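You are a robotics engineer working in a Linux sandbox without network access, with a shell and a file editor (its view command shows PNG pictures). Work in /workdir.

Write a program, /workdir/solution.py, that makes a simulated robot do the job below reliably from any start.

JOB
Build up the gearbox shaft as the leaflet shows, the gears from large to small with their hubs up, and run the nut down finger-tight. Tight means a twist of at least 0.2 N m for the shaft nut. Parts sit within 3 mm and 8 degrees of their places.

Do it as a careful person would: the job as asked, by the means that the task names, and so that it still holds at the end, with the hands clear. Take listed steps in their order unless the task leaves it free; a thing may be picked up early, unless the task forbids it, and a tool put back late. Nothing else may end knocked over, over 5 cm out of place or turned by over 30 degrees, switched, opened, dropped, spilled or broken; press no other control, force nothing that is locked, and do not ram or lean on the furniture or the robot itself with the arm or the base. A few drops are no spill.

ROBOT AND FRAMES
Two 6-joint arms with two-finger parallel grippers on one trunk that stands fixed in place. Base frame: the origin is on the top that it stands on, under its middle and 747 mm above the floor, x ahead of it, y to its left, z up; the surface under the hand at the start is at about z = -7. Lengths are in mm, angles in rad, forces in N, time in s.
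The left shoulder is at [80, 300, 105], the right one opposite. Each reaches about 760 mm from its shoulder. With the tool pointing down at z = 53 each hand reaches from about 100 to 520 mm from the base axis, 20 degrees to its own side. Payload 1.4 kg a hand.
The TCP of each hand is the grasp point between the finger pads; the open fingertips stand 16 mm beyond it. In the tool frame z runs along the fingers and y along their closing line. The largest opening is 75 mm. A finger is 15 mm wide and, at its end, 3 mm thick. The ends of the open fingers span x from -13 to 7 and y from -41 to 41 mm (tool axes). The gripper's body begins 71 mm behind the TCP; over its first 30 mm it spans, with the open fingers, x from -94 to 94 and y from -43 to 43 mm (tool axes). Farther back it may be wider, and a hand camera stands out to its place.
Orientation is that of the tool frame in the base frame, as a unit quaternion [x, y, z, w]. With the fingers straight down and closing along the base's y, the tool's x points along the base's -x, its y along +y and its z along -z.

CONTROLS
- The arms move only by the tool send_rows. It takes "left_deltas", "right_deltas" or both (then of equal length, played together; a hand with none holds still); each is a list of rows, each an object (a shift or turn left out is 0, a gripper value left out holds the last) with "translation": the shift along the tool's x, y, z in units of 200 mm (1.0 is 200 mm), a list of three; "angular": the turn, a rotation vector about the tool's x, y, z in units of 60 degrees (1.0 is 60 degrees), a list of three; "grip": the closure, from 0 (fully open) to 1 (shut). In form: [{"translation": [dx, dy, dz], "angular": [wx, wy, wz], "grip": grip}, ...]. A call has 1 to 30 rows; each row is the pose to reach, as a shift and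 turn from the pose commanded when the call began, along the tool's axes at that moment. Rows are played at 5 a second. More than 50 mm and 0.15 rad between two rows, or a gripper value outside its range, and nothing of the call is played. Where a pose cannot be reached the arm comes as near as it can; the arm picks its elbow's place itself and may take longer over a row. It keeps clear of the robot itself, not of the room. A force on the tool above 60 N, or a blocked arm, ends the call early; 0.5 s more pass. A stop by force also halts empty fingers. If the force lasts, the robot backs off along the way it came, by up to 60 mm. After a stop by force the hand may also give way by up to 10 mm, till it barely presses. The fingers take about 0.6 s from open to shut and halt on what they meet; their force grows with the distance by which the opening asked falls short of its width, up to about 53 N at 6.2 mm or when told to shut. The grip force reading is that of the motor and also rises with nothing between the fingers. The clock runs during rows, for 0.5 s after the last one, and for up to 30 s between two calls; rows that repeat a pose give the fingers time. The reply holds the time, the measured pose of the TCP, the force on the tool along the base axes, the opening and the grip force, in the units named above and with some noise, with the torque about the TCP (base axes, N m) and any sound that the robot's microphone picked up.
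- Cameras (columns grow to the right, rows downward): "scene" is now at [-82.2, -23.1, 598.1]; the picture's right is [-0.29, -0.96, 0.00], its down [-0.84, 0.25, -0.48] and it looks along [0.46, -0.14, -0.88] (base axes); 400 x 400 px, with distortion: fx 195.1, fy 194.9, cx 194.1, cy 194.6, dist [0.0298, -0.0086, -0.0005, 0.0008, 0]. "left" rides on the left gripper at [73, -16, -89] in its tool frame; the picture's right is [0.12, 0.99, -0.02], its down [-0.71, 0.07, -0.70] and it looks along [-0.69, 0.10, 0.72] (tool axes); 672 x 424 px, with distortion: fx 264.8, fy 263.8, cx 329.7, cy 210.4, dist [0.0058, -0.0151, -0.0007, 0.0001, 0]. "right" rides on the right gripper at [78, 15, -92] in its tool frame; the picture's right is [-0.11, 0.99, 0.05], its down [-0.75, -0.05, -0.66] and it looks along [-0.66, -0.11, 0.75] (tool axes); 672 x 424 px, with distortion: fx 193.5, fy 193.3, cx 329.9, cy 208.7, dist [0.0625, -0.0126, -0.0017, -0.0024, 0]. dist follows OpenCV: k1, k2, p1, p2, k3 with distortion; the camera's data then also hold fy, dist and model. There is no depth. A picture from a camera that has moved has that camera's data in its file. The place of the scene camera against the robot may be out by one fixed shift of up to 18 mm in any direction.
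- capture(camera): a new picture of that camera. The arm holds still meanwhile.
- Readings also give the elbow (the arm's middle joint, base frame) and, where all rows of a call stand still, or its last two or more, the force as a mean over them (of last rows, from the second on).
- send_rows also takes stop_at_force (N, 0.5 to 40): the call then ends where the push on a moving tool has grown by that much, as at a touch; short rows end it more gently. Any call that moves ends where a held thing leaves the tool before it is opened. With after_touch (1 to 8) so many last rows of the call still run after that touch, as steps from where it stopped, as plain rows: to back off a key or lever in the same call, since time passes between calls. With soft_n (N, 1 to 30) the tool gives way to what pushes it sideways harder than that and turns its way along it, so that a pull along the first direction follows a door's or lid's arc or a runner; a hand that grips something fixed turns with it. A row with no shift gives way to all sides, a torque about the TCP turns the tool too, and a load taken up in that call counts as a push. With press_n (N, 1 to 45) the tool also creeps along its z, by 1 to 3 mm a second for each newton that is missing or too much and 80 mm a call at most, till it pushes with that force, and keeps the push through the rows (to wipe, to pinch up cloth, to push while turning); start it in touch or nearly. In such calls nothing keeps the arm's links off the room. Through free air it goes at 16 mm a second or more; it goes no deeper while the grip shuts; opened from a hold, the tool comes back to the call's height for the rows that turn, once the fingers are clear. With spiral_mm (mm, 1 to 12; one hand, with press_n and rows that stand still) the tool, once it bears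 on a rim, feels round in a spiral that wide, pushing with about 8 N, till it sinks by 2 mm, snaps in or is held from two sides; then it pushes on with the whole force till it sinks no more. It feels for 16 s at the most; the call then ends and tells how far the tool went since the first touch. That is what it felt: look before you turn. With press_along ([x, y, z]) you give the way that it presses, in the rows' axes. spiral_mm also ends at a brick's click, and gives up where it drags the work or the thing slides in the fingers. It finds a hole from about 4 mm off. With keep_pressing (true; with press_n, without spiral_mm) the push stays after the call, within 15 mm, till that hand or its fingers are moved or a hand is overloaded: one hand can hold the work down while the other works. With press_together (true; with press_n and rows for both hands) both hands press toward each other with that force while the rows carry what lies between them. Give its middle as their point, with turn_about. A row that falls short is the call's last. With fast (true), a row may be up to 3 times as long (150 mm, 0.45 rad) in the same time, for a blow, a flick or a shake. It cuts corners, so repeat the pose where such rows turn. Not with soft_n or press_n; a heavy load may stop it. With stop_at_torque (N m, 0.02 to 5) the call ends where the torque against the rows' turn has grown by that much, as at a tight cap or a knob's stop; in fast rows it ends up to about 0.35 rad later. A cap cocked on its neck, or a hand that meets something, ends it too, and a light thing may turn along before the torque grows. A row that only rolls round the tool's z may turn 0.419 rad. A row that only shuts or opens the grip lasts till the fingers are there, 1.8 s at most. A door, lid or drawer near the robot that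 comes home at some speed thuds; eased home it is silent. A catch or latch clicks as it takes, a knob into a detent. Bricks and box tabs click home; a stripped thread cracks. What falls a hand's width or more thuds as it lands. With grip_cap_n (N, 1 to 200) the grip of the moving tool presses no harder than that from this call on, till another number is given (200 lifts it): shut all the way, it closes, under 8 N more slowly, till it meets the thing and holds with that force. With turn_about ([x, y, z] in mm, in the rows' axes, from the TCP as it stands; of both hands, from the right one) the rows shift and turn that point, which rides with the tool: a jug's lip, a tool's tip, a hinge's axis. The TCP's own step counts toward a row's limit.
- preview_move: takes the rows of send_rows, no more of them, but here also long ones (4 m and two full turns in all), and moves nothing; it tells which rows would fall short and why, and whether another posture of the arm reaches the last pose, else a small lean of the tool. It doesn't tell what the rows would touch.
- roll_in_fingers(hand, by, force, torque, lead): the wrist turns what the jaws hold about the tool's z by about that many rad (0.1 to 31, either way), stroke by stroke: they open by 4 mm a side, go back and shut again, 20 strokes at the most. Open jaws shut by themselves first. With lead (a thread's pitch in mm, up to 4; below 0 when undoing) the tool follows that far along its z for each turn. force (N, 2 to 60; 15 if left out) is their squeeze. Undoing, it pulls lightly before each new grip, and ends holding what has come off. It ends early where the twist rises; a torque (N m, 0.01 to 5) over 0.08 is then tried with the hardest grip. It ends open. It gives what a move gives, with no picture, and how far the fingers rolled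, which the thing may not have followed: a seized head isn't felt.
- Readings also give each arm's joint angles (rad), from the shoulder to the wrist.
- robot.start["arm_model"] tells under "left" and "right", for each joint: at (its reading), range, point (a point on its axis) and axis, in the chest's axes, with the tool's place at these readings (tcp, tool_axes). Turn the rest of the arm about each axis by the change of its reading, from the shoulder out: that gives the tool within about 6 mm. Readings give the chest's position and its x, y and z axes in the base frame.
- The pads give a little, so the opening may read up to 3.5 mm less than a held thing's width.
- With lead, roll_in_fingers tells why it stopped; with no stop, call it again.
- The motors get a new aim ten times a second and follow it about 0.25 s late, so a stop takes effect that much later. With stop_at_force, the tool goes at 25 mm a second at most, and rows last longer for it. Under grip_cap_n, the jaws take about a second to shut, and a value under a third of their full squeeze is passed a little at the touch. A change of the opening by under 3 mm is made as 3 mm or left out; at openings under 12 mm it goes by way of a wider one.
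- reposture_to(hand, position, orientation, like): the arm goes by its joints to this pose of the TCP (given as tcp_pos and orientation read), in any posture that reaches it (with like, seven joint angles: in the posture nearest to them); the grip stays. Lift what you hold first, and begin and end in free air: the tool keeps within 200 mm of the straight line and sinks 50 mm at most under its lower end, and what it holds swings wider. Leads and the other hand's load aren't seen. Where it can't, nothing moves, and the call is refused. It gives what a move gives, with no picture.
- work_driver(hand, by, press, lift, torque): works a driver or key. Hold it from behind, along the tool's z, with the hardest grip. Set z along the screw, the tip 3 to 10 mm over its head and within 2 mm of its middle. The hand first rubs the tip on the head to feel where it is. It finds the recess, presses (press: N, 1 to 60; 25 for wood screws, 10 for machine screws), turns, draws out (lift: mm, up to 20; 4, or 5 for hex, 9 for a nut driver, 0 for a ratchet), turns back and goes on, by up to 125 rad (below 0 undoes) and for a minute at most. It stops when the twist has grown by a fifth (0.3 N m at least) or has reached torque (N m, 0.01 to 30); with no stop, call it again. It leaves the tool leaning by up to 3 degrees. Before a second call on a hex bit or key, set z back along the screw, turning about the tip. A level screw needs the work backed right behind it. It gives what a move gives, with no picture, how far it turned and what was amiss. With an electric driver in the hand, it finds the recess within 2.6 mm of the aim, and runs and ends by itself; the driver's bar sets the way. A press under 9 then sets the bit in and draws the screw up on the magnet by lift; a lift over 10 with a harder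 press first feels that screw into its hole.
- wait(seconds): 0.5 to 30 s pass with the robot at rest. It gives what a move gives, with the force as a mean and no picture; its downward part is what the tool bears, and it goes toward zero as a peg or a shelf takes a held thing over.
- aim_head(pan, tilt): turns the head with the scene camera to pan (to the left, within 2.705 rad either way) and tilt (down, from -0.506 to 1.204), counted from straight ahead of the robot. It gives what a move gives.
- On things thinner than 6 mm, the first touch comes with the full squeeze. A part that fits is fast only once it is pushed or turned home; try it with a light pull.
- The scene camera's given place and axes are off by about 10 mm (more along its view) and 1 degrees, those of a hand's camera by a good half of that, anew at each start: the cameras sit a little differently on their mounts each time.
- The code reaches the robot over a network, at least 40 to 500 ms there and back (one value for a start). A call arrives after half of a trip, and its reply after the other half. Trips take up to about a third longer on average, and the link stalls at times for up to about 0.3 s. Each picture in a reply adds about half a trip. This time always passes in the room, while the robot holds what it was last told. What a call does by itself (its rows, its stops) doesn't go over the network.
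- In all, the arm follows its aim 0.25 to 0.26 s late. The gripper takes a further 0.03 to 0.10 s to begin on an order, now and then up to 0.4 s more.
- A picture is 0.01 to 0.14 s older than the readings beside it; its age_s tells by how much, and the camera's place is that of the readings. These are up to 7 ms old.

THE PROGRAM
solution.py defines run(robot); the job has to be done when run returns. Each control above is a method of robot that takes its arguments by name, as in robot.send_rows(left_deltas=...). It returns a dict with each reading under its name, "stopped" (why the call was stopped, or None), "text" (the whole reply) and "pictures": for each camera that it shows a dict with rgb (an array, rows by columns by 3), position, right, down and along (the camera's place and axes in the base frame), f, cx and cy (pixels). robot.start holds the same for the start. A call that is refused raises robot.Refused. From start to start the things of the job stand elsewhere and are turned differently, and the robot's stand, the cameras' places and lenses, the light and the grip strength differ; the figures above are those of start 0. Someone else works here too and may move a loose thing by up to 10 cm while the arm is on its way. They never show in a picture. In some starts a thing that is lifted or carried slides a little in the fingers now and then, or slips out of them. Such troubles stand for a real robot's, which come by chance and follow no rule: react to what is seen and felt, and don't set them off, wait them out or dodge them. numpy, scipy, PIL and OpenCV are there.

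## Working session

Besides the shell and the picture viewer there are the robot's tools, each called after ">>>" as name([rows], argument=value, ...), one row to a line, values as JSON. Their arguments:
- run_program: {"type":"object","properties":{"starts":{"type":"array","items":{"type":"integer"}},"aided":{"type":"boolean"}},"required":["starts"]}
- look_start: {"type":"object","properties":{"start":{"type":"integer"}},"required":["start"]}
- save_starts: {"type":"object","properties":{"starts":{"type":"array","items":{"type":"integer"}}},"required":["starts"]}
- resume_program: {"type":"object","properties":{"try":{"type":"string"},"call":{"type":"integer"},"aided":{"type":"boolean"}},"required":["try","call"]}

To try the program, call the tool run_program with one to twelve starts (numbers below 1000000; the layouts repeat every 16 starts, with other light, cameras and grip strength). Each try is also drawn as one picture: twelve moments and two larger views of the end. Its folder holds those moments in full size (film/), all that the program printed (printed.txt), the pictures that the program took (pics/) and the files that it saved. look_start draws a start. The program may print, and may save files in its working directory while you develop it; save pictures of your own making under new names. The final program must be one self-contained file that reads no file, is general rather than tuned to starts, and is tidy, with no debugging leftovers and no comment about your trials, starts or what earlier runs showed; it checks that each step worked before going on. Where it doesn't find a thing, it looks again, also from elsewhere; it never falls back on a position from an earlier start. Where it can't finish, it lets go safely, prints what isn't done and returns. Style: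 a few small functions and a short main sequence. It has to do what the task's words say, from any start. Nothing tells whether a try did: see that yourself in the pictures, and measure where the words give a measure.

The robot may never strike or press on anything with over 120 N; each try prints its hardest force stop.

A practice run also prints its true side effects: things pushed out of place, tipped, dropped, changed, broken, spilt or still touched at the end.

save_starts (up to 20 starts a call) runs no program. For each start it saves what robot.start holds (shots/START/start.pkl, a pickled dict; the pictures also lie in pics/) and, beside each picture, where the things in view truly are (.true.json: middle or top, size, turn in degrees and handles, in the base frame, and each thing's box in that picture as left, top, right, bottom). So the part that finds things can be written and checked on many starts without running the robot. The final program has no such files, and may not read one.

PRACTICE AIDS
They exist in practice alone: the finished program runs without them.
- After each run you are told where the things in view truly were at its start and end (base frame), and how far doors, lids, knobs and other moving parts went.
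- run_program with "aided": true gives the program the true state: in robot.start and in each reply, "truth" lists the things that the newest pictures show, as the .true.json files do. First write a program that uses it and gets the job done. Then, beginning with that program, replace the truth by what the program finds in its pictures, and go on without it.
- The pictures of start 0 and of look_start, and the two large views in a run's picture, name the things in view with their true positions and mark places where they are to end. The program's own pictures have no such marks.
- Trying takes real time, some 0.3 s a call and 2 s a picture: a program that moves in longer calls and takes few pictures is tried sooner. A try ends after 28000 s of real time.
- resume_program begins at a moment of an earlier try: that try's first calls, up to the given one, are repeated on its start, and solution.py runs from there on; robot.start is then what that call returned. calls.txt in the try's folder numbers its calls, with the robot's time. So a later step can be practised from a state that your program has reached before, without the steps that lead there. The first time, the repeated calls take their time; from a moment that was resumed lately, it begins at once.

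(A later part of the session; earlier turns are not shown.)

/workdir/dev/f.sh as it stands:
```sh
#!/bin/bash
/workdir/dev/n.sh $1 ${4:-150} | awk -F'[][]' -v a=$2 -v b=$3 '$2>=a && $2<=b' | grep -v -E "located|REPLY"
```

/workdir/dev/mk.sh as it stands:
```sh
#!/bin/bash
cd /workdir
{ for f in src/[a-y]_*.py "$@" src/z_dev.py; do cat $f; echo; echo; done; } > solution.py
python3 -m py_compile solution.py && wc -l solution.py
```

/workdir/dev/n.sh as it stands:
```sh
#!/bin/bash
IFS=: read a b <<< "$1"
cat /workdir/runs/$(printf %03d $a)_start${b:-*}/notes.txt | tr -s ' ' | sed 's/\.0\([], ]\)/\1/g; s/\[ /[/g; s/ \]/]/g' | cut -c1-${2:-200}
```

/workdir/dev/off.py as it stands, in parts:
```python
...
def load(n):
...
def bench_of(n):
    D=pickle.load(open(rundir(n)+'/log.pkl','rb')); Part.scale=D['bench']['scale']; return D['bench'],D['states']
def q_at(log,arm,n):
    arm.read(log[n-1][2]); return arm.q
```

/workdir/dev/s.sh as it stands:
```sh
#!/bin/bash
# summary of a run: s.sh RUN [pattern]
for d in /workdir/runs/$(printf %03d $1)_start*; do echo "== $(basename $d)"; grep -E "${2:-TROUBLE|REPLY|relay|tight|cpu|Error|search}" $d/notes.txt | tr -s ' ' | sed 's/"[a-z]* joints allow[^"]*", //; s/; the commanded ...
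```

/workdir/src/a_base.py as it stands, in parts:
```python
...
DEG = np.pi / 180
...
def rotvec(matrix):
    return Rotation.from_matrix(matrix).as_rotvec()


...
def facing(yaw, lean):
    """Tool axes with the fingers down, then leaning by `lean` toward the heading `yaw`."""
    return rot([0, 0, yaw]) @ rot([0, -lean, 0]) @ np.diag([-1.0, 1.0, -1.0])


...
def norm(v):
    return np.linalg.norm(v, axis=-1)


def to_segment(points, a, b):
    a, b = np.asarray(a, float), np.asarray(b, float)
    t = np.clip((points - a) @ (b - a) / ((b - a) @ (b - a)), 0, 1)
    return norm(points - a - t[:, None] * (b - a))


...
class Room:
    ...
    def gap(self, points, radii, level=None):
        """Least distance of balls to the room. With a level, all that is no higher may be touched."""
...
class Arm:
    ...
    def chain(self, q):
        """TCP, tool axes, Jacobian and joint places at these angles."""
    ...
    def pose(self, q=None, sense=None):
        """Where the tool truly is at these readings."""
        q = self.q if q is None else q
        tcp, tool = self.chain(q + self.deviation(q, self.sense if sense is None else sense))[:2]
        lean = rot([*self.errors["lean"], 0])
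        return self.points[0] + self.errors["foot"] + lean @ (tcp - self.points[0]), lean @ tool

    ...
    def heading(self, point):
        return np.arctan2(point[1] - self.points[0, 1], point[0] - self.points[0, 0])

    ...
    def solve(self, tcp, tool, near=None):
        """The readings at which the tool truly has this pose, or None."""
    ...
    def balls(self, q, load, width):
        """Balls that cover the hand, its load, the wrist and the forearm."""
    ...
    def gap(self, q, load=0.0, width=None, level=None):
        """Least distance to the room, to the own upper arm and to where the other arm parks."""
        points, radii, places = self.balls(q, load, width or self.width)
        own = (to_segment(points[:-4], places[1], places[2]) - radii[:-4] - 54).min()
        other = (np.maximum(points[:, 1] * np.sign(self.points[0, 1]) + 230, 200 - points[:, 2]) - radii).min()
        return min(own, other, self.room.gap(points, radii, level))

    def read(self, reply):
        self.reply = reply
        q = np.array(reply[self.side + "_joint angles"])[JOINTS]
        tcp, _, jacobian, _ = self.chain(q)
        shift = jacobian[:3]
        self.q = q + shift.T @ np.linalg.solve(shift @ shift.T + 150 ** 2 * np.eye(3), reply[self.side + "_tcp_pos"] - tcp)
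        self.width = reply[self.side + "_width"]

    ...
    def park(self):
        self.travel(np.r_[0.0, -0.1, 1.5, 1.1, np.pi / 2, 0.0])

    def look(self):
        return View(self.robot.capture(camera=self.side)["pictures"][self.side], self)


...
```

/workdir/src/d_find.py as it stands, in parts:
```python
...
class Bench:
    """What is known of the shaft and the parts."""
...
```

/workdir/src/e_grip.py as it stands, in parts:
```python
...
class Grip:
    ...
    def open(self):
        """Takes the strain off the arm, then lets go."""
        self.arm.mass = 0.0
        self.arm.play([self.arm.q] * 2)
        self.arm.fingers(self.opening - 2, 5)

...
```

>>> run_program(starts=[0,1,3,4,5,7,8,9,10,11,12,13], aided=true)

```text
start 0: the program ran to its end; ended at 1511 s after 725 calls; force stops 0; side effects: none; picture: runs/026_start0/film.png
truly, at the start (base frame, mm): large ball bearing middle [126.0, 138.0, -1.0], turned 115.0 degrees; large gear middle [375.0, 89.0, 2.0], turned -166.0 degrees; medium splined gear middle [391.0, -120.0, 2.0], turned -146.0 degrees; brass selector sleeve middle [229.0, -1.0, 0.0], turned 173.0 degrees; medium plain gear middle [146.0, -69.0, 2.0], turned 102.0 degrees; black spacer middle [191.0, -231.0, -1.0], turned -112.0 degrees; small ball bearing middle [391.0, -298.0, -2.0], turned -81.0 degrees; shaft washer middle [272.0, -234.0, 5.0], turned -82.0 degrees; shaft nut middle [309.0, 170.0, -2.0], turned -173.0 degrees; toothed steel plate middle [391.0, 291.0, 13.0], turned -87.0 degrees; clutch spring middle [352.0, 414.0, 18.0], turned -87.0 degrees; toothed steel plate middle [252.0, 300.0, 13.0], turned -87.0 degrees; clutch spring middle [302.0, 411.0, 18.0], turned -87.0 degrees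; brass thrust button middle [401.0, 441.0, 7.0], turned -87.0 degrees; knurled spring nut middle [249.0, 398.0, 14.0], turned -94.0 degrees; clutch spring middle [375.0, 478.0, 18.0], turned -38.0 degrees
truly, at the end (base frame, mm): large gear middle [269.0, -130.0, 44.0], turned -178.0 degrees; medium splined gear middle [269.0, -130.0, 63.0], turned -151.0 degrees; medium plain gear middle [268.0, -130.0, 97.0], turned 73.0 degrees; small gear middle [268.0, -130.0, 116.0], turned -88.0 degrees; small ball bearing middle [268.0, -130.0, 145.0], turned -54.0 degrees; shaft washer middle [268.0, -130.0, 153.0], turned -61.0 degrees; shaft nut middle [269.0, -130.0, 160.0], turned -167.0 degrees; toothed steel plate middle [391.0, 291.0, 13.0], turned -87.0 degrees; clutch spring middle [352.0, 414.0, 18.0], turned -87.0 degrees; clutch spring middle [302.0, 411.0, 18.0], turned -87.0 degrees; toothed steel plate middle [252.0, 300.0, 13.0], turned -87.0 degrees; brass thrust button middle [401.0, 441.0, 7.0], turned -87.0 degrees; knurled spring nut middle [249.0, 398.0, 14.0], turned -94.0 degrees; clutch spring middle [375.0, 478.0, 18.0], turned -38.0 degrees; clutch spring middle [290.0, 476.0, 18.0], turned -109.0 degrees; knurled spring nut middle [250.0, 458.0, 14.0], turned -87.0 degrees

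start 1: the program ran to its end; ended at 1733 s after 775 calls; force stops 0; side effects: none; picture: runs/026_start1/film.png
truly, at the start (base frame, mm): large ball bearing middle [459.0, -2.0, -3.0], turned 106.0 degrees; large gear middle [408.0, 155.0, 0.0], turned 153.0 degrees; medium splined gear middle [385.0, -195.0, 0.0], turned 35.0 degrees; brass selector sleeve middle [228.0, -215.0, -2.0], turned -53.0 degrees; medium plain gear middle [279.0, 228.0, 0.0], turned -1.0 degrees; small gear middle [126.0, 81.0, 0.0], turned -132.0 degrees; black spacer middle [380.0, -56.0, -3.0], turned 118.0 degrees; small ball bearing middle [471.0, -102.0, -4.0], turned -47.0 degrees; shaft washer middle [281.0, -67.0, 2.0], turned -95.0 degrees; toothed steel plate middle [436.0, 447.0, 10.0], turned -91.0 degrees; toothed steel plate middle [280.0, 445.0, 10.0], turned -75.0 degrees; clutch spring middle [408.0, 571.0, 17.0], turned -91.0 degrees; clutch spring middle [356.0, 572.0, 17.0], turned -91.0 degrees; knurled spring nut middle [298.0, 568.0, 12.0], turned -77.0 degrees; brass thrust button middle [461.0, 596.0, 5.0], turned -91.0 degrees; gear stack leaflet middle [614.0, 31.0, 133.0], turned -91.0 degrees
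truly, at the end (base frame, mm): large gear middle [285.0, 36.0, 44.0], turned 136.0 degrees; medium splined gear middle [285.0, 36.0, 63.0], turned 86.0 degrees; brass selector sleeve middle [285.0, 36.0, 81.0], turned -31.0 degrees; medium plain gear middle [285.0, 36.0, 99.0], turned -33.0 degrees; small gear middle [285.0, 36.0, 119.0], turned -152.0 degrees; black spacer middle [285.0, 36.0, 136.0], turned 155.0 degrees; small ball bearing middle [285.0, 36.0, 149.0], turned 2.0 degrees; shaft washer middle [285.0, 36.0, 157.0], turned -59.0 degrees; shaft nut middle [285.0, 36.0, 164.0], turned 114.0 degrees; toothed steel plate middle [436.0, 447.0, 10.0], turned -91.0 degrees; toothed steel plate middle [280.0, 445.0, 10.0], turned -75.0 degrees; clutch spring middle [356.0, 572.0, 17.0], turned -91.0 degrees; gear stack leaflet middle [614.0, 31.0, 133.0], turned -91.0 degrees; clutch spring middle [357.0, 624.0, 17.0], turned -91.0 degrees

start 3: the program ran to its end; ended at 1271 s after 565 calls; force stops 0; side effects: none; picture: runs/026_start3/film.png
truly, at the start (base frame, mm): large ball bearing middle [239.0, 40.0, -3.0], turned -86.0 degrees; large gear middle [415.0, -333.0, 0.0], turned -131.0 degrees; medium splined gear middle [343.0, 106.0, 0.0], turned -121.0 degrees; brass selector sleeve middle [129.0, 146.0, -2.0], turned -127.0 degrees; medium plain gear middle [390.0, -62.0, 0.0], turned 7.0 degrees; small gear middle [306.0, 241.0, 0.0], turned -35.0 degrees; black spacer middle [178.0, -200.0, -3.0], turned 0.0 degrees; small ball bearing middle [175.0, -85.0, -4.0], turned -110.0 degrees; shaft washer middle [261.0, -147.0, 10.0], turned -86.0 degrees; shaft nut middle [88.0, -173.0, -4.0], turned 26.0 degrees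; toothed steel plate middle [392.0, 382.0, 10.0], turned -86.0 degrees; toothed steel plate middle [243.0, 371.0, 10.0], turned -86.0 degrees; clutch spring middle [393.0, 488.0, 17.0], turned -43.0 degrees; clutch spring middle [298.0, 481.0, 17.0], turned -53.0 degrees; brass thrust button middle [402.0, 533.0, 5.0], turned -86.0 degrees; clutch spring middle [330.0, 548.0, 17.0], turned -102.0 degrees
truly, at the end (base frame, mm): large gear middle [278.0, -40.0, 43.0], turned -90.0 degrees; medium splined gear middle [278.0, -40.0, 63.0], turned -148.0 degrees; medium plain gear middle [278.0, -40.0, 98.0], turned 20.0 degrees; small gear middle [278.0, -40.0, 117.0], turned -86.0 degrees; small ball bearing middle [278.0, -40.0, 147.0], turned -94.0 degrees; shaft washer middle [278.0, -40.0, 154.0], turned -72.0 degrees; shaft nut middle [88.0, -173.0, -4.0], turned 26.0 degrees; toothed steel plate middle [392.0, 382.0, 10.0], turned -86.0 degrees; toothed steel plate middle [243.0, 371.0, 10.0], turned -86.0 degrees; clutch spring middle [393.0, 488.0, 17.0], turned -43.0 degrees; clutch spring middle [298.0, 481.0, 17.0], turned -53.0 degrees; knurled spring nut middle [245.0, 482.0, 12.0], turned -70.0 degrees; brass thrust button middle [402.0, 533.0, 5.0], turned -86.0 degrees; clutch spring middle [330.0, 548.0, 17.0], turned -102.0 degrees; knurled spring nut middle [187.0, 479.0, 12.0], turned -95.0 degrees; clutch spring middle [292.0, 565.0, 17.0], turned -104.0 degrees
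Stopped: the nut could not be mounted. Not done: nut

start 4: the program ran to its end; ended at 1739 s after 830 calls; force stops 0; side effects: none; picture: runs/026_start4/film.png
truly, at the start (base frame, mm): large ball bearing middle [369.0, 35.0, 1.0], turned 173.0 degrees; large gear middle [376.0, 279.0, 4.0], turned 92.0 degrees; medium splined gear middle [293.0, -228.0, 4.0], turned -37.0 degrees; brass selector sleeve middle [119.0, -13.0, 2.0], turned -173.0 degrees; medium plain gear middle [321.0, 150.0, 4.0], turned -159.0 degrees; small gear middle [164.0, 276.0, 4.0], turned 67.0 degrees; black spacer middle [216.0, 149.0, 1.0], turned -153.0 degrees; small ball bearing middle [385.0, -120.0, 1.0], turned 43.0 degrees; shaft washer middle [294.0, -108.0, 7.0], turned -94.0 degrees; shaft nut middle [388.0, -25.0, 0.0], turned -17.0 degrees; toothed steel plate middle [377.0, 419.0, 15.0], turned -86.0 degrees; toothed steel plate middle [227.0, 408.0, 15.0], turned -86.0 degrees; clutch spring middle [355.0, 526.0, 20.0], turned -34.0 degrees; brass thrust button middle [383.0, 569.0, 9.0], turned -86.0 degrees; knurled spring nut middle [243.0, 539.0, 16.0], turned -95.0 degrees; gear stack leaflet middle [551.0, -19.0, 121.0], turned -90.0 degrees
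truly, at the end (base frame, mm): large gear middle [262.0, -4.0, 46.0], turned 39.0 degrees; medium splined gear middle [262.0, -3.0, 65.0], turned -25.0 degrees; medium plain gear middle [262.0, -4.0, 99.0], turned -166.0 degrees; small gear middle [262.0, -3.0, 118.0], turned -85.0 degrees; small ball bearing middle [262.0, -4.0, 146.0], turned 69.0 degrees; shaft washer middle [261.0, -4.0, 154.0], turned -75.0 degrees; shaft nut middle [262.0, -4.0, 161.0], turned -50.0 degrees; toothed steel plate middle [377.0, 419.0, 15.0], turned -86.0 degrees; toothed steel plate middle [227.0, 408.0, 15.0], turned -86.0 degrees; clutch spring middle [355.0, 526.0, 20.0], turned -34.0 degrees; clutch spring middle [286.0, 538.0, 20.0], turned -86.0 degrees; brass thrust button middle [383.0, 569.0, 9.0], turned -86.0 degrees; gear stack leaflet middle [551.0, -19.0, 121.0], turned -90.0 degrees; knurled spring nut middle [243.0, 539.0, 16.0], turned -95.0 degrees; clutch spring middle [334.0, 606.0, 20.0], turned -94.0 degrees; knurled spring nut middle [194.0, 548.0, 16.0], turned -101.0 degrees

start 5: the program ran to its end; ended at 1942 s after 907 calls; force stops 0; side effects: none; picture: runs/026_start5/film.png
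truly, at the start (base frame, mm): large ball bearing middle [342.0, 259.0, -2.0], turned -61.0 degrees; large gear middle [338.0, 108.0, 1.0], turned -94.0 degrees; medium splined gear middle [269.0, -261.0, 1.0], turned 131.0 degrees; brass selector sleeve middle [444.0, -26.0, -1.0], turned -35.0 degrees; medium plain gear middle [203.0, 227.0, 1.0], turned 169.0 degrees; small gear middle [151.0, -150.0, 1.0], turned -18.0 degrees; black spacer middle [161.0, 64.0, -2.0], turned 165.0 degrees; small ball bearing middle [250.0, 19.0, 5.0], turned 92.0 degrees; shaft washer middle [259.0, -105.0, 11.0], turned -92.0 degrees; shaft nut middle [347.0, -55.0, -4.0], turned 112.0 degrees; toothed steel plate middle [449.0, 406.0, 11.0], turned -92.0 degrees; toothed steel plate middle [299.0, 412.0, 11.0], turned -92.0 degrees; gear stack leaflet middle [577.0, -140.0, 115.0], turned -91.0 degrees; knurled spring nut middle [321.0, 517.0, 12.0], turned -89.0 degrees; clutch spring middle [422.0, 532.0, 17.0], turned -92.0 degrees; clutch spring middle [377.0, 545.0, 17.0], turned -104.0 degrees
truly, at the end (base frame, mm): large gear middle [288.0, -1.0, 43.0], turned -95.0 degrees; medium splined gear middle [287.0, -1.0, 63.0], turned 146.0 degrees; medium plain gear middle [287.0, -1.0, 98.0], turned 130.0 degrees; small gear middle [288.0, -1.0, 117.0], turned -31.0 degrees; black spacer middle [288.0, -1.0, 134.0], turned 144.0 degrees; small ball bearing middle [288.0, -1.0, 146.0], turned 51.0 degrees; shaft washer middle [288.0, -1.0, 154.0], turned -82.0 degrees; shaft nut middle [288.0, -1.0, 161.0], turned 67.0 degrees; toothed steel plate middle [449.0, 406.0, 11.0], turned -92.0 degrees; toothed steel plate middle [299.0, 412.0, 11.0], turned -92.0 degrees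; gear stack leaflet middle [577.0, -140.0, 115.0], turned -91.0 degrees; knurled spring nut middle [321.0, 517.0, 12.0], turned -89.0 degrees; clutch spring middle [422.0, 532.0, 17.0], turned -92.0 degrees; clutch spring middle [377.0, 545.0, 17.0], turned -104.0 degrees; knurled spring nut middle [263.0, 525.0, 12.0], turned -79.0 degrees; brass thrust button middle [474.0, 555.0, 6.0], turned -92.0 degrees

start 7: the program ran to its end; ended at 2310 s after 1032 calls; force stops 0; side effects: none; picture: runs/026_start7/film.png
truly, at the start (base frame, mm): large ball bearing middle [424.0, -181.0, -2.0], turned 107.0 degrees; large gear middle [435.0, 145.0, 1.0], turned 76.0 degrees; medium splined gear middle [397.0, -66.0, 1.0], turned 14.0 degrees; brass selector sleeve middle [73.0, -98.0, -1.0], turned -18.0 degrees; medium plain gear middle [214.0, 123.0, 1.0], turned -7.0 degrees; small gear middle [242.0, -326.0, 1.0], turned 170.0 degrees; black spacer middle [289.0, -258.0, -2.0], turned 149.0 degrees; small ball bearing middle [218.0, 20.0, -3.0], turned -11.0 degrees; shaft washer middle [251.0, -194.0, 11.0], turned -89.0 degrees; shaft nut middle [336.0, 41.0, -3.0], turned -173.0 degrees; toothed steel plate middle [380.0, 322.0, 11.0], turned -124.0 degrees; toothed steel plate middle [266.0, 324.0, 11.0], turned -89.0 degrees; clutch spring middle [344.0, 429.0, 18.0], turned -76.0 degrees; knurled spring nut middle [291.0, 435.0, 13.0], turned -98.0 degrees; clutch spring middle [367.0, 471.0, 18.0], turned -68.0 degrees; brass thrust button middle [436.0, 476.0, 6.0], turned -89.0 degrees
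truly, at the end (base frame, mm): large gear middle [276.0, -89.0, 44.0], turned 30.0 degrees; medium splined gear middle [276.0, -89.0, 64.0], turned 32.0 degrees; brass selector sleeve middle [275.0, -89.0, 82.0], turned -27.0 degrees; medium plain gear middle [275.0, -89.0, 99.0], turned -32.0 degrees; small gear middle [276.0, -89.0, 119.0], turned -152.0 degrees; black spacer middle [275.0, -89.0, 136.0], turned 125.0 degrees; small ball bearing middle [275.0, -89.0, 149.0], turned -25.0 degrees; shaft washer middle [276.0, -89.0, 156.0], turned -65.0 degrees; shaft nut middle [275.0, -89.0, 164.0], turned 36.0 degrees; toothed steel plate middle [380.0, 322.0, 11.0], turned -124.0 degrees; clutch spring middle [344.0, 429.0, 18.0], turned -76.0 degrees; toothed steel plate middle [266.0, 324.0, 11.0], turned -89.0 degrees; clutch spring middle [367.0, 471.0, 18.0], turned -68.0 degrees; knurled spring nut middle [291.0, 435.0, 13.0], turned -98.0 degrees; brass thrust button middle [436.0, 476.0, 6.0], turned -89.0 degrees; clutch spring middle [376.0, 513.0, 18.0], turned -82.0 degrees

start 8: the program ran to its end; ended at 1297 s after 514 calls; force stops 0; side effects: none; picture: runs/026_start8/film.png
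truly, at the start (base frame, mm): large ball bearing middle [129.0, -50.0, 4.0], turned -137.0 degrees; large gear middle [363.0, 231.0, 7.0], turned 46.0 degrees; medium splined gear middle [385.0, -199.0, 7.0], turned 80.0 degrees; brass selector sleeve middle [276.0, 132.0, 5.0], turned 13.0 degrees; medium plain gear middle [157.0, 44.0, 7.0], turned 66.0 degrees; small gear middle [438.0, 23.0, 7.0], turned 84.0 degrees; black spacer middle [430.0, 95.0, 4.0], turned 120.0 degrees; small ball bearing middle [272.0, -184.0, 3.0], turned -161.0 degrees; shaft washer middle [268.0, -89.0, 18.0], turned -92.0 degrees; shaft nut middle [145.0, -188.0, 3.0], turned -110.0 degrees; toothed steel plate middle [459.0, 421.0, 18.0], turned -92.0 degrees; toothed steel plate middle [309.0, 427.0, 18.0], turned -92.0 degrees; clutch spring middle [448.0, 532.0, 23.0], turned -90.0 degrees; clutch spring middle [382.0, 550.0, 23.0], turned -92.0 degrees; knurled spring nut middle [337.0, 544.0, 18.0], turned -88.0 degrees; brass thrust button middle [482.0, 571.0, 12.0], turned -92.0 degrees
truly, at the end (base frame, mm): large gear middle [298.0, 15.0, 49.0], turned 26.0 degrees; medium splined gear middle [297.0, 15.0, 68.0], turned 87.0 degrees; brass selector sleeve middle [297.0, 15.0, 85.0], turned -35.0 degrees; medium plain gear middle [297.0, 14.0, 102.0], turned 85.0 degrees; small gear middle [297.0, 14.0, 121.0], turned 86.0 degrees; black spacer middle [297.0, 14.0, 137.0], turned 113.0 degrees; small ball bearing middle [297.0, 14.0, 149.0], turned -152.0 degrees; shaft washer middle [297.0, 15.0, 157.0], turned -79.0 degrees; shaft nut middle [145.0, -188.0, 3.0], turned -110.0 degrees; toothed steel plate middle [459.0, 421.0, 18.0], turned -92.0 degrees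; toothed steel plate middle [309.0, 427.0, 18.0], turned -92.0 degrees; clutch spring middle [448.0, 532.0, 23.0], turned -90.0 degrees; clutch spring middle [382.0, 550.0, 23.0], turned -92.0 degrees; knurled spring nut middle [337.0, 544.0, 18.0], turned -88.0 degrees; knurled spring nut middle [264.0, 539.0, 18.0], turned -89.0 degrees; brass thrust button middle [482.0, 571.0, 12.0], turned -92.0 degrees
Stopped: the nut could not be mounted. Not done: nut

start 9: the program ran to its end; ended at 1918 s after 833 calls; force stops 0; side effects: none; picture: runs/026_start9/film.png
truly, at the start (base frame, mm): large ball bearing middle [370.0, 102.0, 1.0], turned 30.0 degrees; large gear middle [385.0, 289.0, 4.0], turned 157.0 degrees; medium splined gear middle [387.0, -169.0, 4.0], turned -93.0 degrees; brass selector sleeve middle [50.0, 144.0, 2.0], turned -100.0 degrees; medium plain gear middle [274.0, 196.0, 4.0], turned -85.0 degrees; small gear middle [131.0, 24.0, 4.0], turned 94.0 degrees; black spacer middle [441.0, -58.0, 1.0], turned 112.0 degrees; small ball bearing middle [395.0, -271.0, 0.0], turned 40.0 degrees; shaft washer middle [254.0, -68.0, 14.0], turned -89.0 degrees; toothed steel plate middle [414.0, 453.0, 14.0], turned -89.0 degrees; toothed steel plate middle [264.0, 450.0, 14.0], turned -89.0 degrees; clutch spring middle [379.0, 577.0, 20.0], turned -89.0 degrees; brass thrust button middle [429.0, 603.0, 8.0], turned -89.0 degrees; gear stack leaflet middle [604.0, 25.0, 123.0], turned -90.0 degrees; knurled spring nut middle [230.0, 574.0, 15.0], turned -89.0 degrees; clutch spring middle [378.0, 627.0, 20.0], turned -89.0 degrees
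truly, at the end (base frame, mm): large gear middle [277.0, 37.0, 46.0], turned 110.0 degrees; medium splined gear middle [277.0, 37.0, 65.0], turned -86.0 degrees; medium plain gear middle [277.0, 37.0, 99.0], turned -109.0 degrees; small gear middle [277.0, 37.0, 118.0], turned 90.0 degrees; black spacer middle [277.0, 37.0, 135.0], turned 160.0 degrees; small ball bearing middle [276.0, 37.0, 147.0], turned 97.0 degrees; shaft washer middle [276.0, 37.0, 155.0], turned -78.0 degrees; shaft nut middle [277.0, 37.0, 162.0], turned -119.0 degrees; toothed steel plate middle [414.0, 453.0, 14.0], turned -89.0 degrees; toothed steel plate middle [264.0, 450.0, 14.0], turned -89.0 degrees; clutch spring middle [379.0, 577.0, 20.0], turned -89.0 degrees; clutch spring middle [329.0, 576.0, 20.0], turned -89.0 degrees; knurled spring nut middle [279.0, 575.0, 15.0], turned -89.0 degrees; gear stack leaflet middle [604.0, 25.0, 123.0], turned -90.0 degrees; clutch spring middle [378.0, 627.0, 20.0], turned -89.0 degrees; clutch spring middle [328.0, 626.0, 20.0], turned -89.0 degrees

start 10: the program ran to its end; ended at 1995 s after 836 calls; force stops 0; side effects: none; picture: runs/026_start10/film.png
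truly, at the start (base frame, mm): large ball bearing middle [194.0, 5.0, -2.0], turned 158.0 degrees; large gear middle [423.0, -44.0, 1.0], turned -2.0 degrees; medium splined gear middle [407.0, 225.0, 1.0], turned 74.0 degrees; brass selector sleeve middle [102.0, 130.0, -1.0], turned -70.0 degrees; medium plain gear middle [223.0, -246.0, 1.0], turned 68.0 degrees; small gear middle [364.0, -159.0, 1.0], turned -110.0 degrees; black spacer middle [450.0, 129.0, -2.0], turned 59.0 degrees; small ball bearing middle [421.0, 61.0, -3.0], turned -30.0 degrees; shaft washer middle [257.0, -72.0, 11.0], turned -93.0 degrees; shaft nut middle [323.0, 187.0, -4.0], turned -14.0 degrees; toothed steel plate middle [452.0, 438.0, 11.0], turned -93.0 degrees; toothed steel plate middle [302.0, 445.0, 11.0], turned -93.0 degrees; clutch spring middle [490.0, 545.0, 16.0], turned -94.0 degrees; clutch spring middle [376.0, 567.0, 16.0], turned -93.0 degrees; knurled spring nut middle [328.0, 569.0, 12.0], turned -93.0 degrees; knurled spring nut middle [279.0, 572.0, 12.0], turned -93.0 degrees
truly, at the end (base frame, mm): large gear middle [287.0, 32.0, 42.0], turned -1.0 degrees; medium splined gear middle [287.0, 32.0, 60.0], turned 23.0 degrees; brass selector sleeve middle [287.0, 32.0, 77.0], turned -91.0 degrees; medium plain gear middle [287.0, 32.0, 94.0], turned 135.0 degrees; small gear middle [287.0, 32.0, 113.0], turned -150.0 degrees; black spacer middle [288.0, 32.0, 129.0], turned -10.0 degrees; small ball bearing middle [288.0, 32.0, 141.0], turned -47.0 degrees; shaft washer middle [287.0, 32.0, 148.0], turned -64.0 degrees; shaft nut middle [287.0, 32.0, 155.0], turned 14.0 degrees; toothed steel plate middle [452.0, 438.0, 11.0], turned -93.0 degrees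; toothed steel plate middle [302.0, 445.0, 11.0], turned -93.0 degrees; clutch spring middle [376.0, 567.0, 16.0], turned -93.0 degrees; knurled spring nut middle [328.0, 569.0, 12.0], turned -93.0 degrees; knurled spring nut middle [279.0, 572.0, 12.0], turned -93.0 degrees; clutch spring middle [405.0, 602.0, 16.0], turned -131.0 degrees; gear stack leaflet middle [609.0, -20.0, 131.0], turned -93.0 degrees

start 11: the program ran to its end; ended at 1966 s after 790 calls; force stops 0; side effects: none; picture: runs/026_start11/film.png
truly, at the start (base frame, mm): large ball bearing middle [432.0, -116.0, 3.0], turned 0.0 degrees; large gear middle [270.0, 116.0, 5.0], turned -106.0 degrees; medium splined gear middle [155.0, 70.0, 5.0], turned -89.0 degrees; brass selector sleeve middle [183.0, -9.0, 3.0], turned 78.0 degrees; medium plain gear middle [460.0, 1.0, 5.0], turned -35.0 degrees; small gear middle [105.0, -149.0, 5.0], turned 145.0 degrees; black spacer middle [454.0, 99.0, 3.0], turned -8.0 degrees; small ball bearing middle [429.0, -275.0, 2.0], turned 0.0 degrees; shaft washer middle [260.0, -184.0, 16.0], turned -94.0 degrees; shaft nut middle [158.0, -230.0, 1.0], turned 38.0 degrees; toothed steel plate middle [465.0, 322.0, 16.0], turned -94.0 degrees; toothed steel plate middle [315.0, 332.0, 16.0], turned -94.0 degrees; clutch spring middle [432.0, 438.0, 22.0], turned -73.0 degrees; knurled spring nut middle [344.0, 439.0, 17.0], turned -83.0 degrees; clutch spring middle [390.0, 472.0, 22.0], turned -106.0 degrees; knurled spring nut middle [301.0, 443.0, 17.0], turned -110.0 degrees
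truly, at the end (base frame, mm): large gear middle [292.0, -81.0, 47.0], turned -127.0 degrees; medium splined gear middle [293.0, -81.0, 66.0], turned -155.0 degrees; medium plain gear middle [292.0, -81.0, 101.0], turned -32.0 degrees; small gear middle [292.0, -81.0, 120.0], turned 143.0 degrees; black spacer middle [292.0, -81.0, 136.0], turned 4.0 degrees; small ball bearing middle [292.0, -81.0, 148.0], turned 39.0 degrees; shaft washer middle [292.0, -81.0, 156.0], turned -72.0 degrees; shaft nut middle [292.0, -81.0, 163.0], turned -2.0 degrees; toothed steel plate middle [465.0, 322.0, 16.0], turned -94.0 degrees; toothed steel plate middle [315.0, 332.0, 16.0], turned -94.0 degrees; clutch spring middle [432.0, 438.0, 22.0], turned -73.0 degrees; knurled spring nut middle [344.0, 439.0, 17.0], turned -83.0 degrees; clutch spring middle [390.0, 472.0, 22.0], turned -106.0 degrees; knurled spring nut middle [301.0, 443.0, 17.0], turned -110.0 degrees; knurled spring nut middle [335.0, 486.0, 17.0], turned -142.0 degrees; brass thrust button middle [493.0, 470.0, 10.0], turned -94.0 degrees

start 12: the program ran to its end; ended at 1833 s after 887 calls; force stops 0; side effects: none; picture: runs/026_start12/film.png
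truly, at the start (base frame, mm): large ball bearing middle [362.0, -77.0, 0.0], turned -108.0 degrees; large gear middle [293.0, 263.0, 3.0], turned -21.0 degrees; medium splined gear middle [360.0, -243.0, 3.0], turned 85.0 degrees; brass selector sleeve middle [347.0, 32.0, 1.0], turned -107.0 degrees; medium plain gear middle [136.0, 215.0, 3.0], turned -13.0 degrees; small gear middle [157.0, -138.0, 3.0], turned 10.0 degrees; black spacer middle [147.0, 34.0, 0.0], turned -47.0 degrees; small ball bearing middle [93.0, 104.0, -1.0], turned 107.0 degrees; shaft washer middle [227.0, -37.0, 13.0], turned -95.0 degrees; shaft nut middle [430.0, 122.0, -2.0], turned -125.0 degrees; toothed steel plate middle [441.0, 465.0, 13.0], turned -95.0 degrees; toothed steel plate middle [291.0, 478.0, 13.0], turned -95.0 degrees; clutch spring middle [421.0, 591.0, 20.0], turned -95.0 degrees; clutch spring middle [370.0, 596.0, 20.0], turned -95.0 degrees; knurled spring nut middle [319.0, 600.0, 15.0], turned -95.0 degrees; gear stack leaflet middle [579.0, 11.0, 116.0], turned -98.0 degrees
truly, at the end (base frame, mm): large gear middle [261.0, 66.0, 46.0], turned -45.0 degrees; medium splined gear middle [261.0, 65.0, 66.0], turned 145.0 degrees; medium plain gear middle [261.0, 66.0, 101.0], turned -63.0 degrees; small gear middle [261.0, 66.0, 121.0], turned 24.0 degrees; black spacer middle [261.0, 65.0, 138.0], turned -11.0 degrees; small ball bearing middle [261.0, 66.0, 150.0], turned 121.0 degrees; shaft washer middle [260.0, 66.0, 158.0], turned -81.0 degrees; shaft nut middle [261.0, 66.0, 166.0], turned -164.0 degrees; toothed steel plate middle [441.0, 465.0, 13.0], turned -95.0 degrees; toothed steel plate middle [291.0, 478.0, 13.0], turned -95.0 degrees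; gear stack leaflet middle [579.0, 11.0, 116.0], turned -98.0 degrees; brass thrust button middle [475.0, 612.0, 8.0], turned -95.0 degrees; clutch spring middle [374.0, 647.0, 20.0], turned -95.0 degrees

start 13: the program ran to its end; ended at 1662 s after 770 calls; force stops 0; side effects: none; picture: runs/026_start13/film.png
truly, at the start (base frame, mm): large ball bearing middle [221.0, 170.0, 5.0], turned -106.0 degrees; large gear middle [457.0, -173.0, 8.0], turned -6.0 degrees; medium splined gear middle [388.0, -336.0, 8.0], turned 94.0 degrees; brass selector sleeve middle [308.0, 39.0, 6.0], turned 17.0 degrees; medium plain gear middle [333.0, 224.0, 8.0], turned -119.0 degrees; small gear middle [206.0, -291.0, 8.0], turned -108.0 degrees; black spacer middle [174.0, -29.0, 5.0], turned -160.0 degrees; small ball bearing middle [178.0, -100.0, 4.0], turned -9.0 degrees; shaft washer middle [318.0, -162.0, 10.0], turned -90.0 degrees; shaft nut middle [450.0, 72.0, 3.0], turned 154.0 degrees; toothed steel plate middle [437.0, 357.0, 18.0], turned -90.0 degrees; toothed steel plate middle [287.0, 357.0, 18.0], turned -90.0 degrees; clutch spring middle [405.0, 482.0, 24.0], turned -90.0 degrees; clutch spring middle [355.0, 482.0, 24.0], turned -90.0 degrees; knurled spring nut middle [305.0, 482.0, 19.0], turned -90.0 degrees; brass thrust button middle [456.0, 507.0, 12.0], turned -90.0 degrees
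truly, at the end (base frame, mm): large gear middle [293.0, -56.0, 50.0], turned 19.0 degrees; medium splined gear middle [294.0, -57.0, 69.0], turned 148.0 degrees; brass selector sleeve middle [294.0, -56.0, 86.0], turned -29.0 degrees; medium plain gear middle [294.0, -57.0, 104.0], turned -151.0 degrees; small gear middle [293.0, -56.0, 123.0], turned -29.0 degrees; black spacer middle [294.0, -56.0, 139.0], turned -166.0 degrees; small ball bearing middle [294.0, -56.0, 152.0], turned -31.0 degrees; shaft washer middle [294.0, -56.0, 159.0], turned -71.0 degrees; shaft nut middle [294.0, -56.0, 167.0], turned 179.0 degrees; toothed steel plate middle [437.0, 357.0, 18.0], turned -90.0 degrees; toothed steel plate middle [287.0, 357.0, 18.0], turned -90.0 degrees; clutch spring middle [405.0, 482.0, 24.0], turned -90.0 degrees; clutch spring middle [355.0, 482.0, 24.0], turned -90.0 degrees; knurled spring nut middle [305.0, 482.0, 19.0], turned -90.0 degrees; brass thrust button middle [456.0, 507.0, 12.0], turned -90.0 degrees; knurled spring nut middle [255.0, 482.0, 19.0], turned -90.0 degrees
```

```bash
cd /workdir; dev/s.sh 26 "" 150 | awk '{k=$2 $3 $4 $5 $6 $7 $8; if(k!=p) print; p=k}'
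```

```text
== 026_start0
[717] tight 36 [0.09 0.09 0.11 0.25 0.34 0.58] 0.1 0.15 T[269, -130, 160] y-166 t0
[725] cpu 88.88 views 100
== 026_start1
[209] REPLY send_rows ['clock: 507.9', "right hand out of reach, approached as far as the arm can: row 4 (row 4: the arm would meet the robot's body; 
[210] TROUBLE the right arm stopped: out of reach T[228, -215, -2] y-53 t0
[229] search brass sleeve 130 8 T[228, -215, -2] y-53 t0
[385] TROUBLE the washer does not go over the shaft T[282, 38, 176] y4 t3
[767] tight 30 [0.11 0.07 0.1 0.14 0.3 0.57] 0.1 0.14 T[285, 36, 164] y114 t0
[775] cpu 113.34 views 117
== 026_start10
[126] REPLY send_rows ['clock: 306.3', 'stopped in row 5 (left hand): the held thing left the tool']
[127] TROUBLE the left arm stopped: stopped in row 5 (left hand): the held thing left the tool T[195, -39, -2] y179 t0
[163] search large bearing 130 16 T[195, -39, -2] y179 t0
[304] TROUBLE the fingers missed the small gear T[420, -129, 1] y173 t0
[323] search small gear 130 8 T[420, -129, 1] y173 t0
[333] TROUBLE the fingers missed the small gear T[472, -211, 1] y180 t0
[354] search small gear 130 8 T[472, -211, 1] y180 t0
[828] tight 35 [0.07 0.08 0.11 0.22 0.45 0.69] 0.08 0.13 T[287, 32, 155] y14 t0
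[836] cpu 126.74 views 138
== 026_start11
[147] TROUBLE the large gear is no longer where it was T[308, 59, 5] y-106 t0
[183] search large gear 130 16 T[308, 59, 5] y-106 t0
[389] relay nut [156.78 -233.65 -3.] [180. -220. -3.]
[782] tight 36 [0.11 0.11 0.08 0.13 0.33 0.57] 0.1 0.15 T[292, -81, 163] y-2 t0
[790] cpu 110.32 views 120
== 026_start12
[187] search washer 900 32 T[227, -37, 13] y-95 t0
[299] relay medium plain gear [138.3 211.82 -5.23] [180. 200. -5.23]
[879] tight 42 [0.11 0.1 0.1 0.21 0.48 0.69] 0.1 0.16 T[261, 66, 166] y-164 t0
[887] cpu 125.33 views 136
== 026_start13
[120] TROUBLE no free way for the right arm T[221, 170, 5] y-106 t0
[261] TROUBLE the fingers missed the small gear T[246, -322, 8] y-98 t0
[280] search small gear 130 8 T[246, -322, 8] y-98 t0
[762] tight 36 [0.11 0.05 0.09 0.21 0.43 0.69] 0.09 0.13 T[294, -56, 167] y179 t0
[770] cpu 105.15 views 111
== 026_start3
[343] TROUBLE no free way for the left arm T[261, -147, 10] y-86 t0
[371] REPLY send_rows ['clock: 884.3', "left hand out of reach, approached as far as the arm can: row 4 (row 4: the arm would meet the robot's body; s
[372] TROUBLE the left arm stopped: out of reach T[88, -173, -4] y26 t0
[375] REPLY send_rows ['clock: 888.6', "left hand out of reach, approached as far as the arm can: row 6 (row 6: the arm would meet the robot's body; s
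[376] TROUBLE the left arm stopped: out of reach T[88, -173, -4] y26 t0
[398] search nut 130 8 T[88, -173, -4] y26 t0
[406] REPLY send_rows ['clock: 946.5', "left hand out of reach, approached as far as the arm can: row 2 (row 2: the arm would meet the robot's body; s
[407] TROUBLE the left arm stopped: out of reach T[88, -173, -4] y26 t0
[429] search nut 130 8 T[88, -173, -4] y26 t0
[437] REPLY send_rows ['clock: 1006.9', "left hand out of reach, approached as far as the arm can: row 5 (row 5: the arm would meet the robot's body; 
[438] TROUBLE the left arm stopped: out of reach T[88, -173, -4] y26 t0
[460] search nut 130 8 T[88, -173, -4] y26 t0
[466] REPLY send_rows ['clock: 1068.5', "left hand out of reach, approached as far as the arm can: row 4 (row 4: the arm would meet the robot's body; 
[467] TROUBLE the left arm stopped: out of reach T[88, -173, -4] y26 t0
[490] search nut 130 8 T[88, -173, -4] y26 t0
[492] TROUBLE no free way for the left arm T[88, -173, -4] y26 t0
[496] REPLY send_rows ['clock: 1134.1', "left hand out of reach, approached as far as the arm can: row 5 (row 5: the arm would meet the robot's body; 
[497] TROUBLE the left arm stopped: out of reach T[88, -173, -4] y26 t0
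[519] search nut 130 8 T[88, -173, -4] y26 t0
[528] REPLY send_rows ['clock: 1195.4', "left hand out of reach, approached as far as the arm can: row 3 (row 3: the arm would meet the robot's body; 
[529] TROUBLE the left arm stopped: out of reach T[88, -173, -4] y26 t0
[551] search nut 130 8 T[88, -173, -4] y26 t0
[559] REPLY send_rows ['clock: 1257.1', "left hand out of reach, approached as far as the arm can: row 1 (row 1: the arm would meet the robot's body; 
[559] TROUBLE the left arm stopped: out of reach T[88, -173, -4] y26 t0
[564] cpu 121.29 views 152
== 026_start4
[249] relay small gear [170.15 276.23 -3.35] [180. 200. -3.35]
[383] TROUBLE the nut does not go over the shaft T[263, 3, 176] y-3 t3
[400] TROUBLE the fingers missed the nut T[397, -17, 0] y-48 t0
[439] search nut 130 16 T[397, -17, 0] y-48 t0
[822] tight 36 [0.1 0.07 0.08 0.2 0.43 0.77] 0.09 0.13 T[262, -4, 161] y-50 t0
[830] cpu 114.56 views 124
== 026_start5
[117] relay small bearing [249.23 19.1 0.38] [180. -10. -7.02]
[134] relay nut [347.87 -52.56 -7.02] [390. -70. -7.02]
[435] TROUBLE the nut is no longer where it was T[407, -152, -4] y127 t0
[471] search nut 130 16 T[407, -152, -4] y127 t0
[494] TROUBLE the nut does not go over the shaft T[295, -8, 177] y126 t2
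[899] tight 37 [0.1 0.1 0.09 0.15 0.39 0.59] 0.09 0.14 T[288, -1, 161] y67 t0
[907] cpu 121.57 views 128
== 026_start7
[152] REPLY send_rows ['clock: 356.6', 'stopped in row 6 (right hand): the held thing left the tool']
[153] TROUBLE the right arm stopped: stopped in row 6 (right hand): the held thing left the tool T[432, 147, 1] y74 t0
[173] search large gear 130 8 T[432, 147, 1] y74 t0
[305] TROUBLE no hand can get at the black spacer T[289, -258, -2] y149 t0
[341] search black spacer 130 16 T[289, -258, -2] y149 t0
[411] search black spacer 900 32 T[289, -258, -2] y149 t0
[436] TROUBLE the small bearing is no longer where it was T[146, 61, -3] y-12 t0
[473] search small bearing 130 16 T[146, 61, -3] y-12 t0
[480] REPLY send_rows ['clock: 1153.1', "left hand out of reach, approached as far as the arm can: row 7 (row 7: the arm would meet the robot's body; 
[481] TROUBLE the left arm stopped: out of reach T[146, 61, -3] y-12 t0
[518] search small bearing 130 16 T[146, 61, -3] y-12 t0
[526] REPLY send_rows ['clock: 1248.1', 'heard: thud', 'stopped in row 7 (right hand): the held thing left the tool']
[527] TROUBLE the right arm stopped: stopped in row 7 (right hand): the held thing left the tool T[182, 45, -3] y-14 t0
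[565] search small bearing 130 16 T[182, 45, -3] y-14 t0
[1024] tight 39 [0.07 0.1 0.03 0.13 0.3 0.6] 0.08 0.14 T[275, -89, 164] y37 t0
[1032] cpu 157.71 views 212
== 026_start8
[364] TROUBLE no free way for the left arm T[145, -188, 3] y-110 t0
[371] REPLY send_rows ['clock: 1008.4', "right hand out of reach, approached as far as the arm can: row 6 (row 6: the arm would meet the robot's body;
[372] TROUBLE the right arm stopped: out of reach T[145, -188, 3] y-110 t0
[391] search nut 130 8 T[145, -188, 3] y-110 t0
[393] TROUBLE no free way for the left arm T[145, -188, 3] y-110 t0
[400] REPLY send_rows ['clock: 1066.3', "right hand out of reach, approached as far as the arm can: row 7 (row 7: the arm would meet the robot's body;
[401] TROUBLE the right arm stopped: out of reach T[145, -188, 3] y-110 t0
[420] search nut 130 8 T[145, -188, 3] y-110 t0
[422] TROUBLE no free way for the left arm T[145, -188, 3] y-110 t0
[429] REPLY send_rows ['clock: 1124.7', "right hand out of reach, approached as far as the arm can: row 7 (row 7: the arm would meet the robot's body;
[430] TROUBLE the right arm stopped: out of reach T[145, -188, 3] y-110 t0
[449] search nut 130 8 T[145, -188, 3] y-110 t0
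[451] TROUBLE no free way for the left arm T[145, -188, 3] y-110 t0
[457] REPLY send_rows ['clock: 1181.6', "right hand out of reach, approached as far as the arm can: row 1 (row 1: the arm would meet the robot's body;
[458] TROUBLE the right arm stopped: out of reach T[145, -188, 3] y-110 t0
[477] search nut 130 8 T[145, -188, 3] y-110 t0
[481] REPLY send_rows ['clock: 1227.8', "right hand out of reach, approached as far as the arm can: row 6 (row 6: the arm would meet the robot's body;
[482] TROUBLE the right arm stopped: out of reach T[145, -188, 3] y-110 t0
[501] search nut 130 8 T[145, -188, 3] y-110 t0
[503] TROUBLE no free way for the left arm T[145, -188, 3] y-110 t0
[509] REPLY send_rows ['clock: 1285.7', "right hand out of reach, approached as far as the arm can: row 1 (row 1: the arm would meet the robot's body;
[510] TROUBLE the right arm stopped: out of reach T[145, -188, 3] y-110 t0
[514] cpu 114.2 views 143
== 026_start9
[199] TROUBLE the brass sleeve is no longer where it was T[106, 164, 2] y-101 t0
[219] search brass sleeve 130 8 T[106, 164, 2] y-101 t0
[825] tight 39 [0.1 0.12 0.1 0.17 0.35 0.59] 0.1 0.16 T[277, 37, 162] y-119 t0
[833] cpu 106.06 views 111
```

```bash
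cd /workdir && cat > dev/t14.py <<'E'
exec(open('/workdir/dev/off.py').read())
import re
for r in sys.argv[1:]:
    room,arms,views,log=load(r); bench_of(r)
    seen=0
    for n,l in enumerate(log):
        t=l[2]['text']
        if "robot's body" in t:
            side='left' if 'left hand out' in t else 'right'; a=arms[side]; q=q_at(log,a,n+1)
            pts,rad,pl=a.balls(q,0,a.width)
            own=(to_segment(pts[:-4],pl[1],pl[2])-rad[:-4]); 
            fore=(to_segment(pts[:-16],pl[2],pl[3])-rad[:-16]); 
            tcp,tool=a.pose(q)
            post=(norm(pts[:,:2])-rad); foot=norm(pts[:,:2]-(60,300*np.sign(tcp[1])))-rad
            print(r,n+1,side,(q/DEG).round(),tcp.round(),'own',own.min().round(),own.argmin(),'post',post.min().round(),post.argmin(),pts[post.argmin()].round(),'foot',foot.min().round(),foot.argmin(),pts[foot.argmin()].round())
            if not seen: print([x for x in t.split('\n') if 'reach' in x][0][:400]); seen=1
E
python3 dev/t14.py 26:1 26:3 26:7 26:8 | tr -s ' ' | sed 's/\. / /g; s/\.\]/]/g'; dev/f.sh 26:8 362 401 | grep hover;  dev/f.sh 26:3 362 440 | grep hover; dev/f.sh 26:1 200 235 | grep hover;  dev/f.sh 26:7 470 525 | grep hover
```

```text
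26:1 209 right [ 29 -27 152 35 100 22] [ 229 -210 15] own 75.0 40 post 215.0 40 [ 108 -209 66] foot 22.0 56 [ 109 -271 280]
right hand out of reach, approached as far as the arm can: row 4 (row 4: the arm would meet the robot's body; short by 6.0 mm and 0.017 rad)
26:3 371 left [ 81 33 79 50 64 -52] [ 98 -163 52] own 262.0 34 post 85.0 56 [117 -25 302] foot 77.0 5 [ 87 -213 145]
left hand out of reach, approached as far as the arm can: row 4 (row 4: the arm would meet the robot's body; short by 3.0 mm and 0.0 rad)
26:3 375 left [ 83 36 78 48 72 -44] [ 98 -167 30] own 264.0 34 post 78.0 56 [106 -38 288] foot 66.0 5 [ 88 -225 118]
26:3 406 left [ 82 31 88 35 69 -36] [ 97 -169 27] own 275.0 34 post 75.0 56 [109 -16 284] foot 76.0 5 [ 99 -219 120]
26:3 437 left [ 82 32 89 34 69 -37] [ 97 -167 20] own 276.0 34 post 75.0 56 [109 -16 279] foot 77.0 5 [ 98 -217 113]
26:3 466 left [ 84 35 77 48 73 -40] [ 96 -169 46] own 263.0 34 post 74.0 56 [103 -34 299] foot 66.0 5 [ 89 -226 135]
26:3 496 left [ 84 34 78 47 72 -40] [ 96 -168 40] own 265.0 34 post 73.0 56 [103 -33 294] foot 66.0 5 [ 89 -225 128]
26:3 528 left [ 82 32 89 34 70 -36] [ 97 -168 20] own 276.0 34 post 75.0 56 [108 -17 279] foot 76.0 5 [ 99 -219 113]
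26:3 559 left [ 83 36 79 46 72 -42] [ 97 -166 22] own 266.0 34 post 77.0 56 [105 -38 282] foot 67.0 5 [ 88 -224 109]
26:7 480 left [ 70 -13 144 23 88 -2] [151 67 10] own 98.0 40 post 110.0 17 [118 38 80] foot 75.0 56 [ 99 198 285]
left hand out of reach, approached as far as the arm can: row 7 (row 7: the arm would meet the robot's body; short by 4.0 mm and 0.0 rad)
26:8 371 right [ 46 -23 146 65 70 -114] [ 141 -191 18] own 66.0 28 post 159.0 15 [ 93 -145 100] foot 41.0 56 [ 112 -245 291]
right hand out of reach, approached as far as the arm can: row 6 (row 6: the arm would meet the robot's body; short by 4.0 mm and 0.017 rad)
26:8 400 right [ 46 -23 147 64 70 -113] [ 142 -192 15] own 67.0 28 post 159.0 15 [ 96 -144 98] foot 40.0 56 [ 112 -246 289]
26:8 429 right [ 46 -22 147 64 70 -114] [ 141 -192 15] own 66.0 28 post 159.0 15 [ 94 -145 97] foot 41.0 56 [ 113 -245 289]
26:8 457 right [ 71 -30 147 63 114 92] [ 130 -189 31] own 64.0 20 post 117.0 40 [ 16 -136 80] foot 14.0 56 [ 76 -253 293]
26:8 481 right [ 45 -23 147 64 70 -113] [ 142 -192 17] own 67.0 28 post 159.0 15 [ 97 -144 100] foot 40.0 56 [ 112 -246 290]
26:8 509 right [ 71 -31 148 62 114 91] [ 130 -189 31] own 63.0 20 post 120.0 40 [ 14 -139 80] foot 12.0 56 [ 75 -256 293]
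[369] hover 97 right 20 103.95 11.13 [0.29 0.12] 2.55 0.47 T[145, -188, 3] y-110 t0
[398] hover 106 right 20 104.11 11.05 [0.73 0.28] 0.6 0.47 T[145, -188, 3] y-110 t0
[374] hover 97 left 26 -51.68 5.35 [-0.04 -0.33] 8.78 0.51 T[88, -173, -4] y26 t0
[403] hover 106 left 32 -39.74 11.24 [0.77 -1.79] 1.94 0.5 T[88, -173, -4] y26 t0
[434] hover 115 left 32 -42.15 10.9 [-0.64 -0.75] 3.69 0.51 T[88, -173, -4] y26 t0
[207] hover 67 right 26 -20 12.86 [-0.56 0.11] 0 0.44 T[228, -215, -2] y-53 t0
[231] hover 76 right 20 -20 17.39 [-0.4 -0.46] 0 0.42 T[228, -215, -2] y-53 t0
[478] hover 162 left 26 0 20.01 [-0. 0.16] 0 0.52 T[146, 61, -3] y-12 t0
[520] hover 179 right 20 0 37.19 [0.88 -3.79] 0 0.36 T[146, 61, -3] y-12 t0
```

```bash
cd /workdir && cat > dev/x_prev.py <<'E'
def run(robot):
    import pickle
    bench = Bench(robot)
    for arm in bench.arms:
        arm.park()
    out = []
    rng = np.random.default_rng(int(robot.start["left_tcp_pos"][0] * 10))
    for n in range(500):
        arm = bench.arms[n % 2]
        sgn = 1 if arm.side == "left" else -1
        while True:
            p = np.array([rng.uniform(20, 280), sgn * rng.uniform(-260, 420), rng.uniform(-5, 40)])
            q = arm.solve(p, facing(arm.heading(p) + rng.uniform(-2, 2), rng.uniform(-35, 32) * DEG))
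            if q is not None and -25 < arm.gap(q, 0, 40, 0) < 50:
                break
        high = q.copy(); 
        tcp, tool = arm.chain(q)[:2]
        origin, frame = arm.chain(arm.command)[:2]
        rows = []
        for t in (0.3, 0.6, 0.8, 1):
            m = arm.command + (q - arm.command) * np.array([min(1, t * 2), t, t, t, min(1, t * 2), min(1, t * 2)])
            tcp, tool = arm.chain(m)[:2]
            rows.append({"translation": (frame.T @ (tcp - origin) / 200).tolist(), "angular": (rotvec(frame.T @ tool) / (60 * DEG)).tolist(), "grip": 0.45})
        try:
            r = robot.robot.preview_move(**{arm.side + "_deltas": rows})
            out.append((arm.side, q, r["text"]))
        except robot.Refused as e:
            out.append((arm.side, q, "REFUSED " + str(e)))
    bench.arms[0].look(); bench.arms[1].look()
    pickle.dump(out, open("prev.pkl", "wb"))
E
dev/mk.sh dev/x_prev.py
```

```text
1436 solution.py
```

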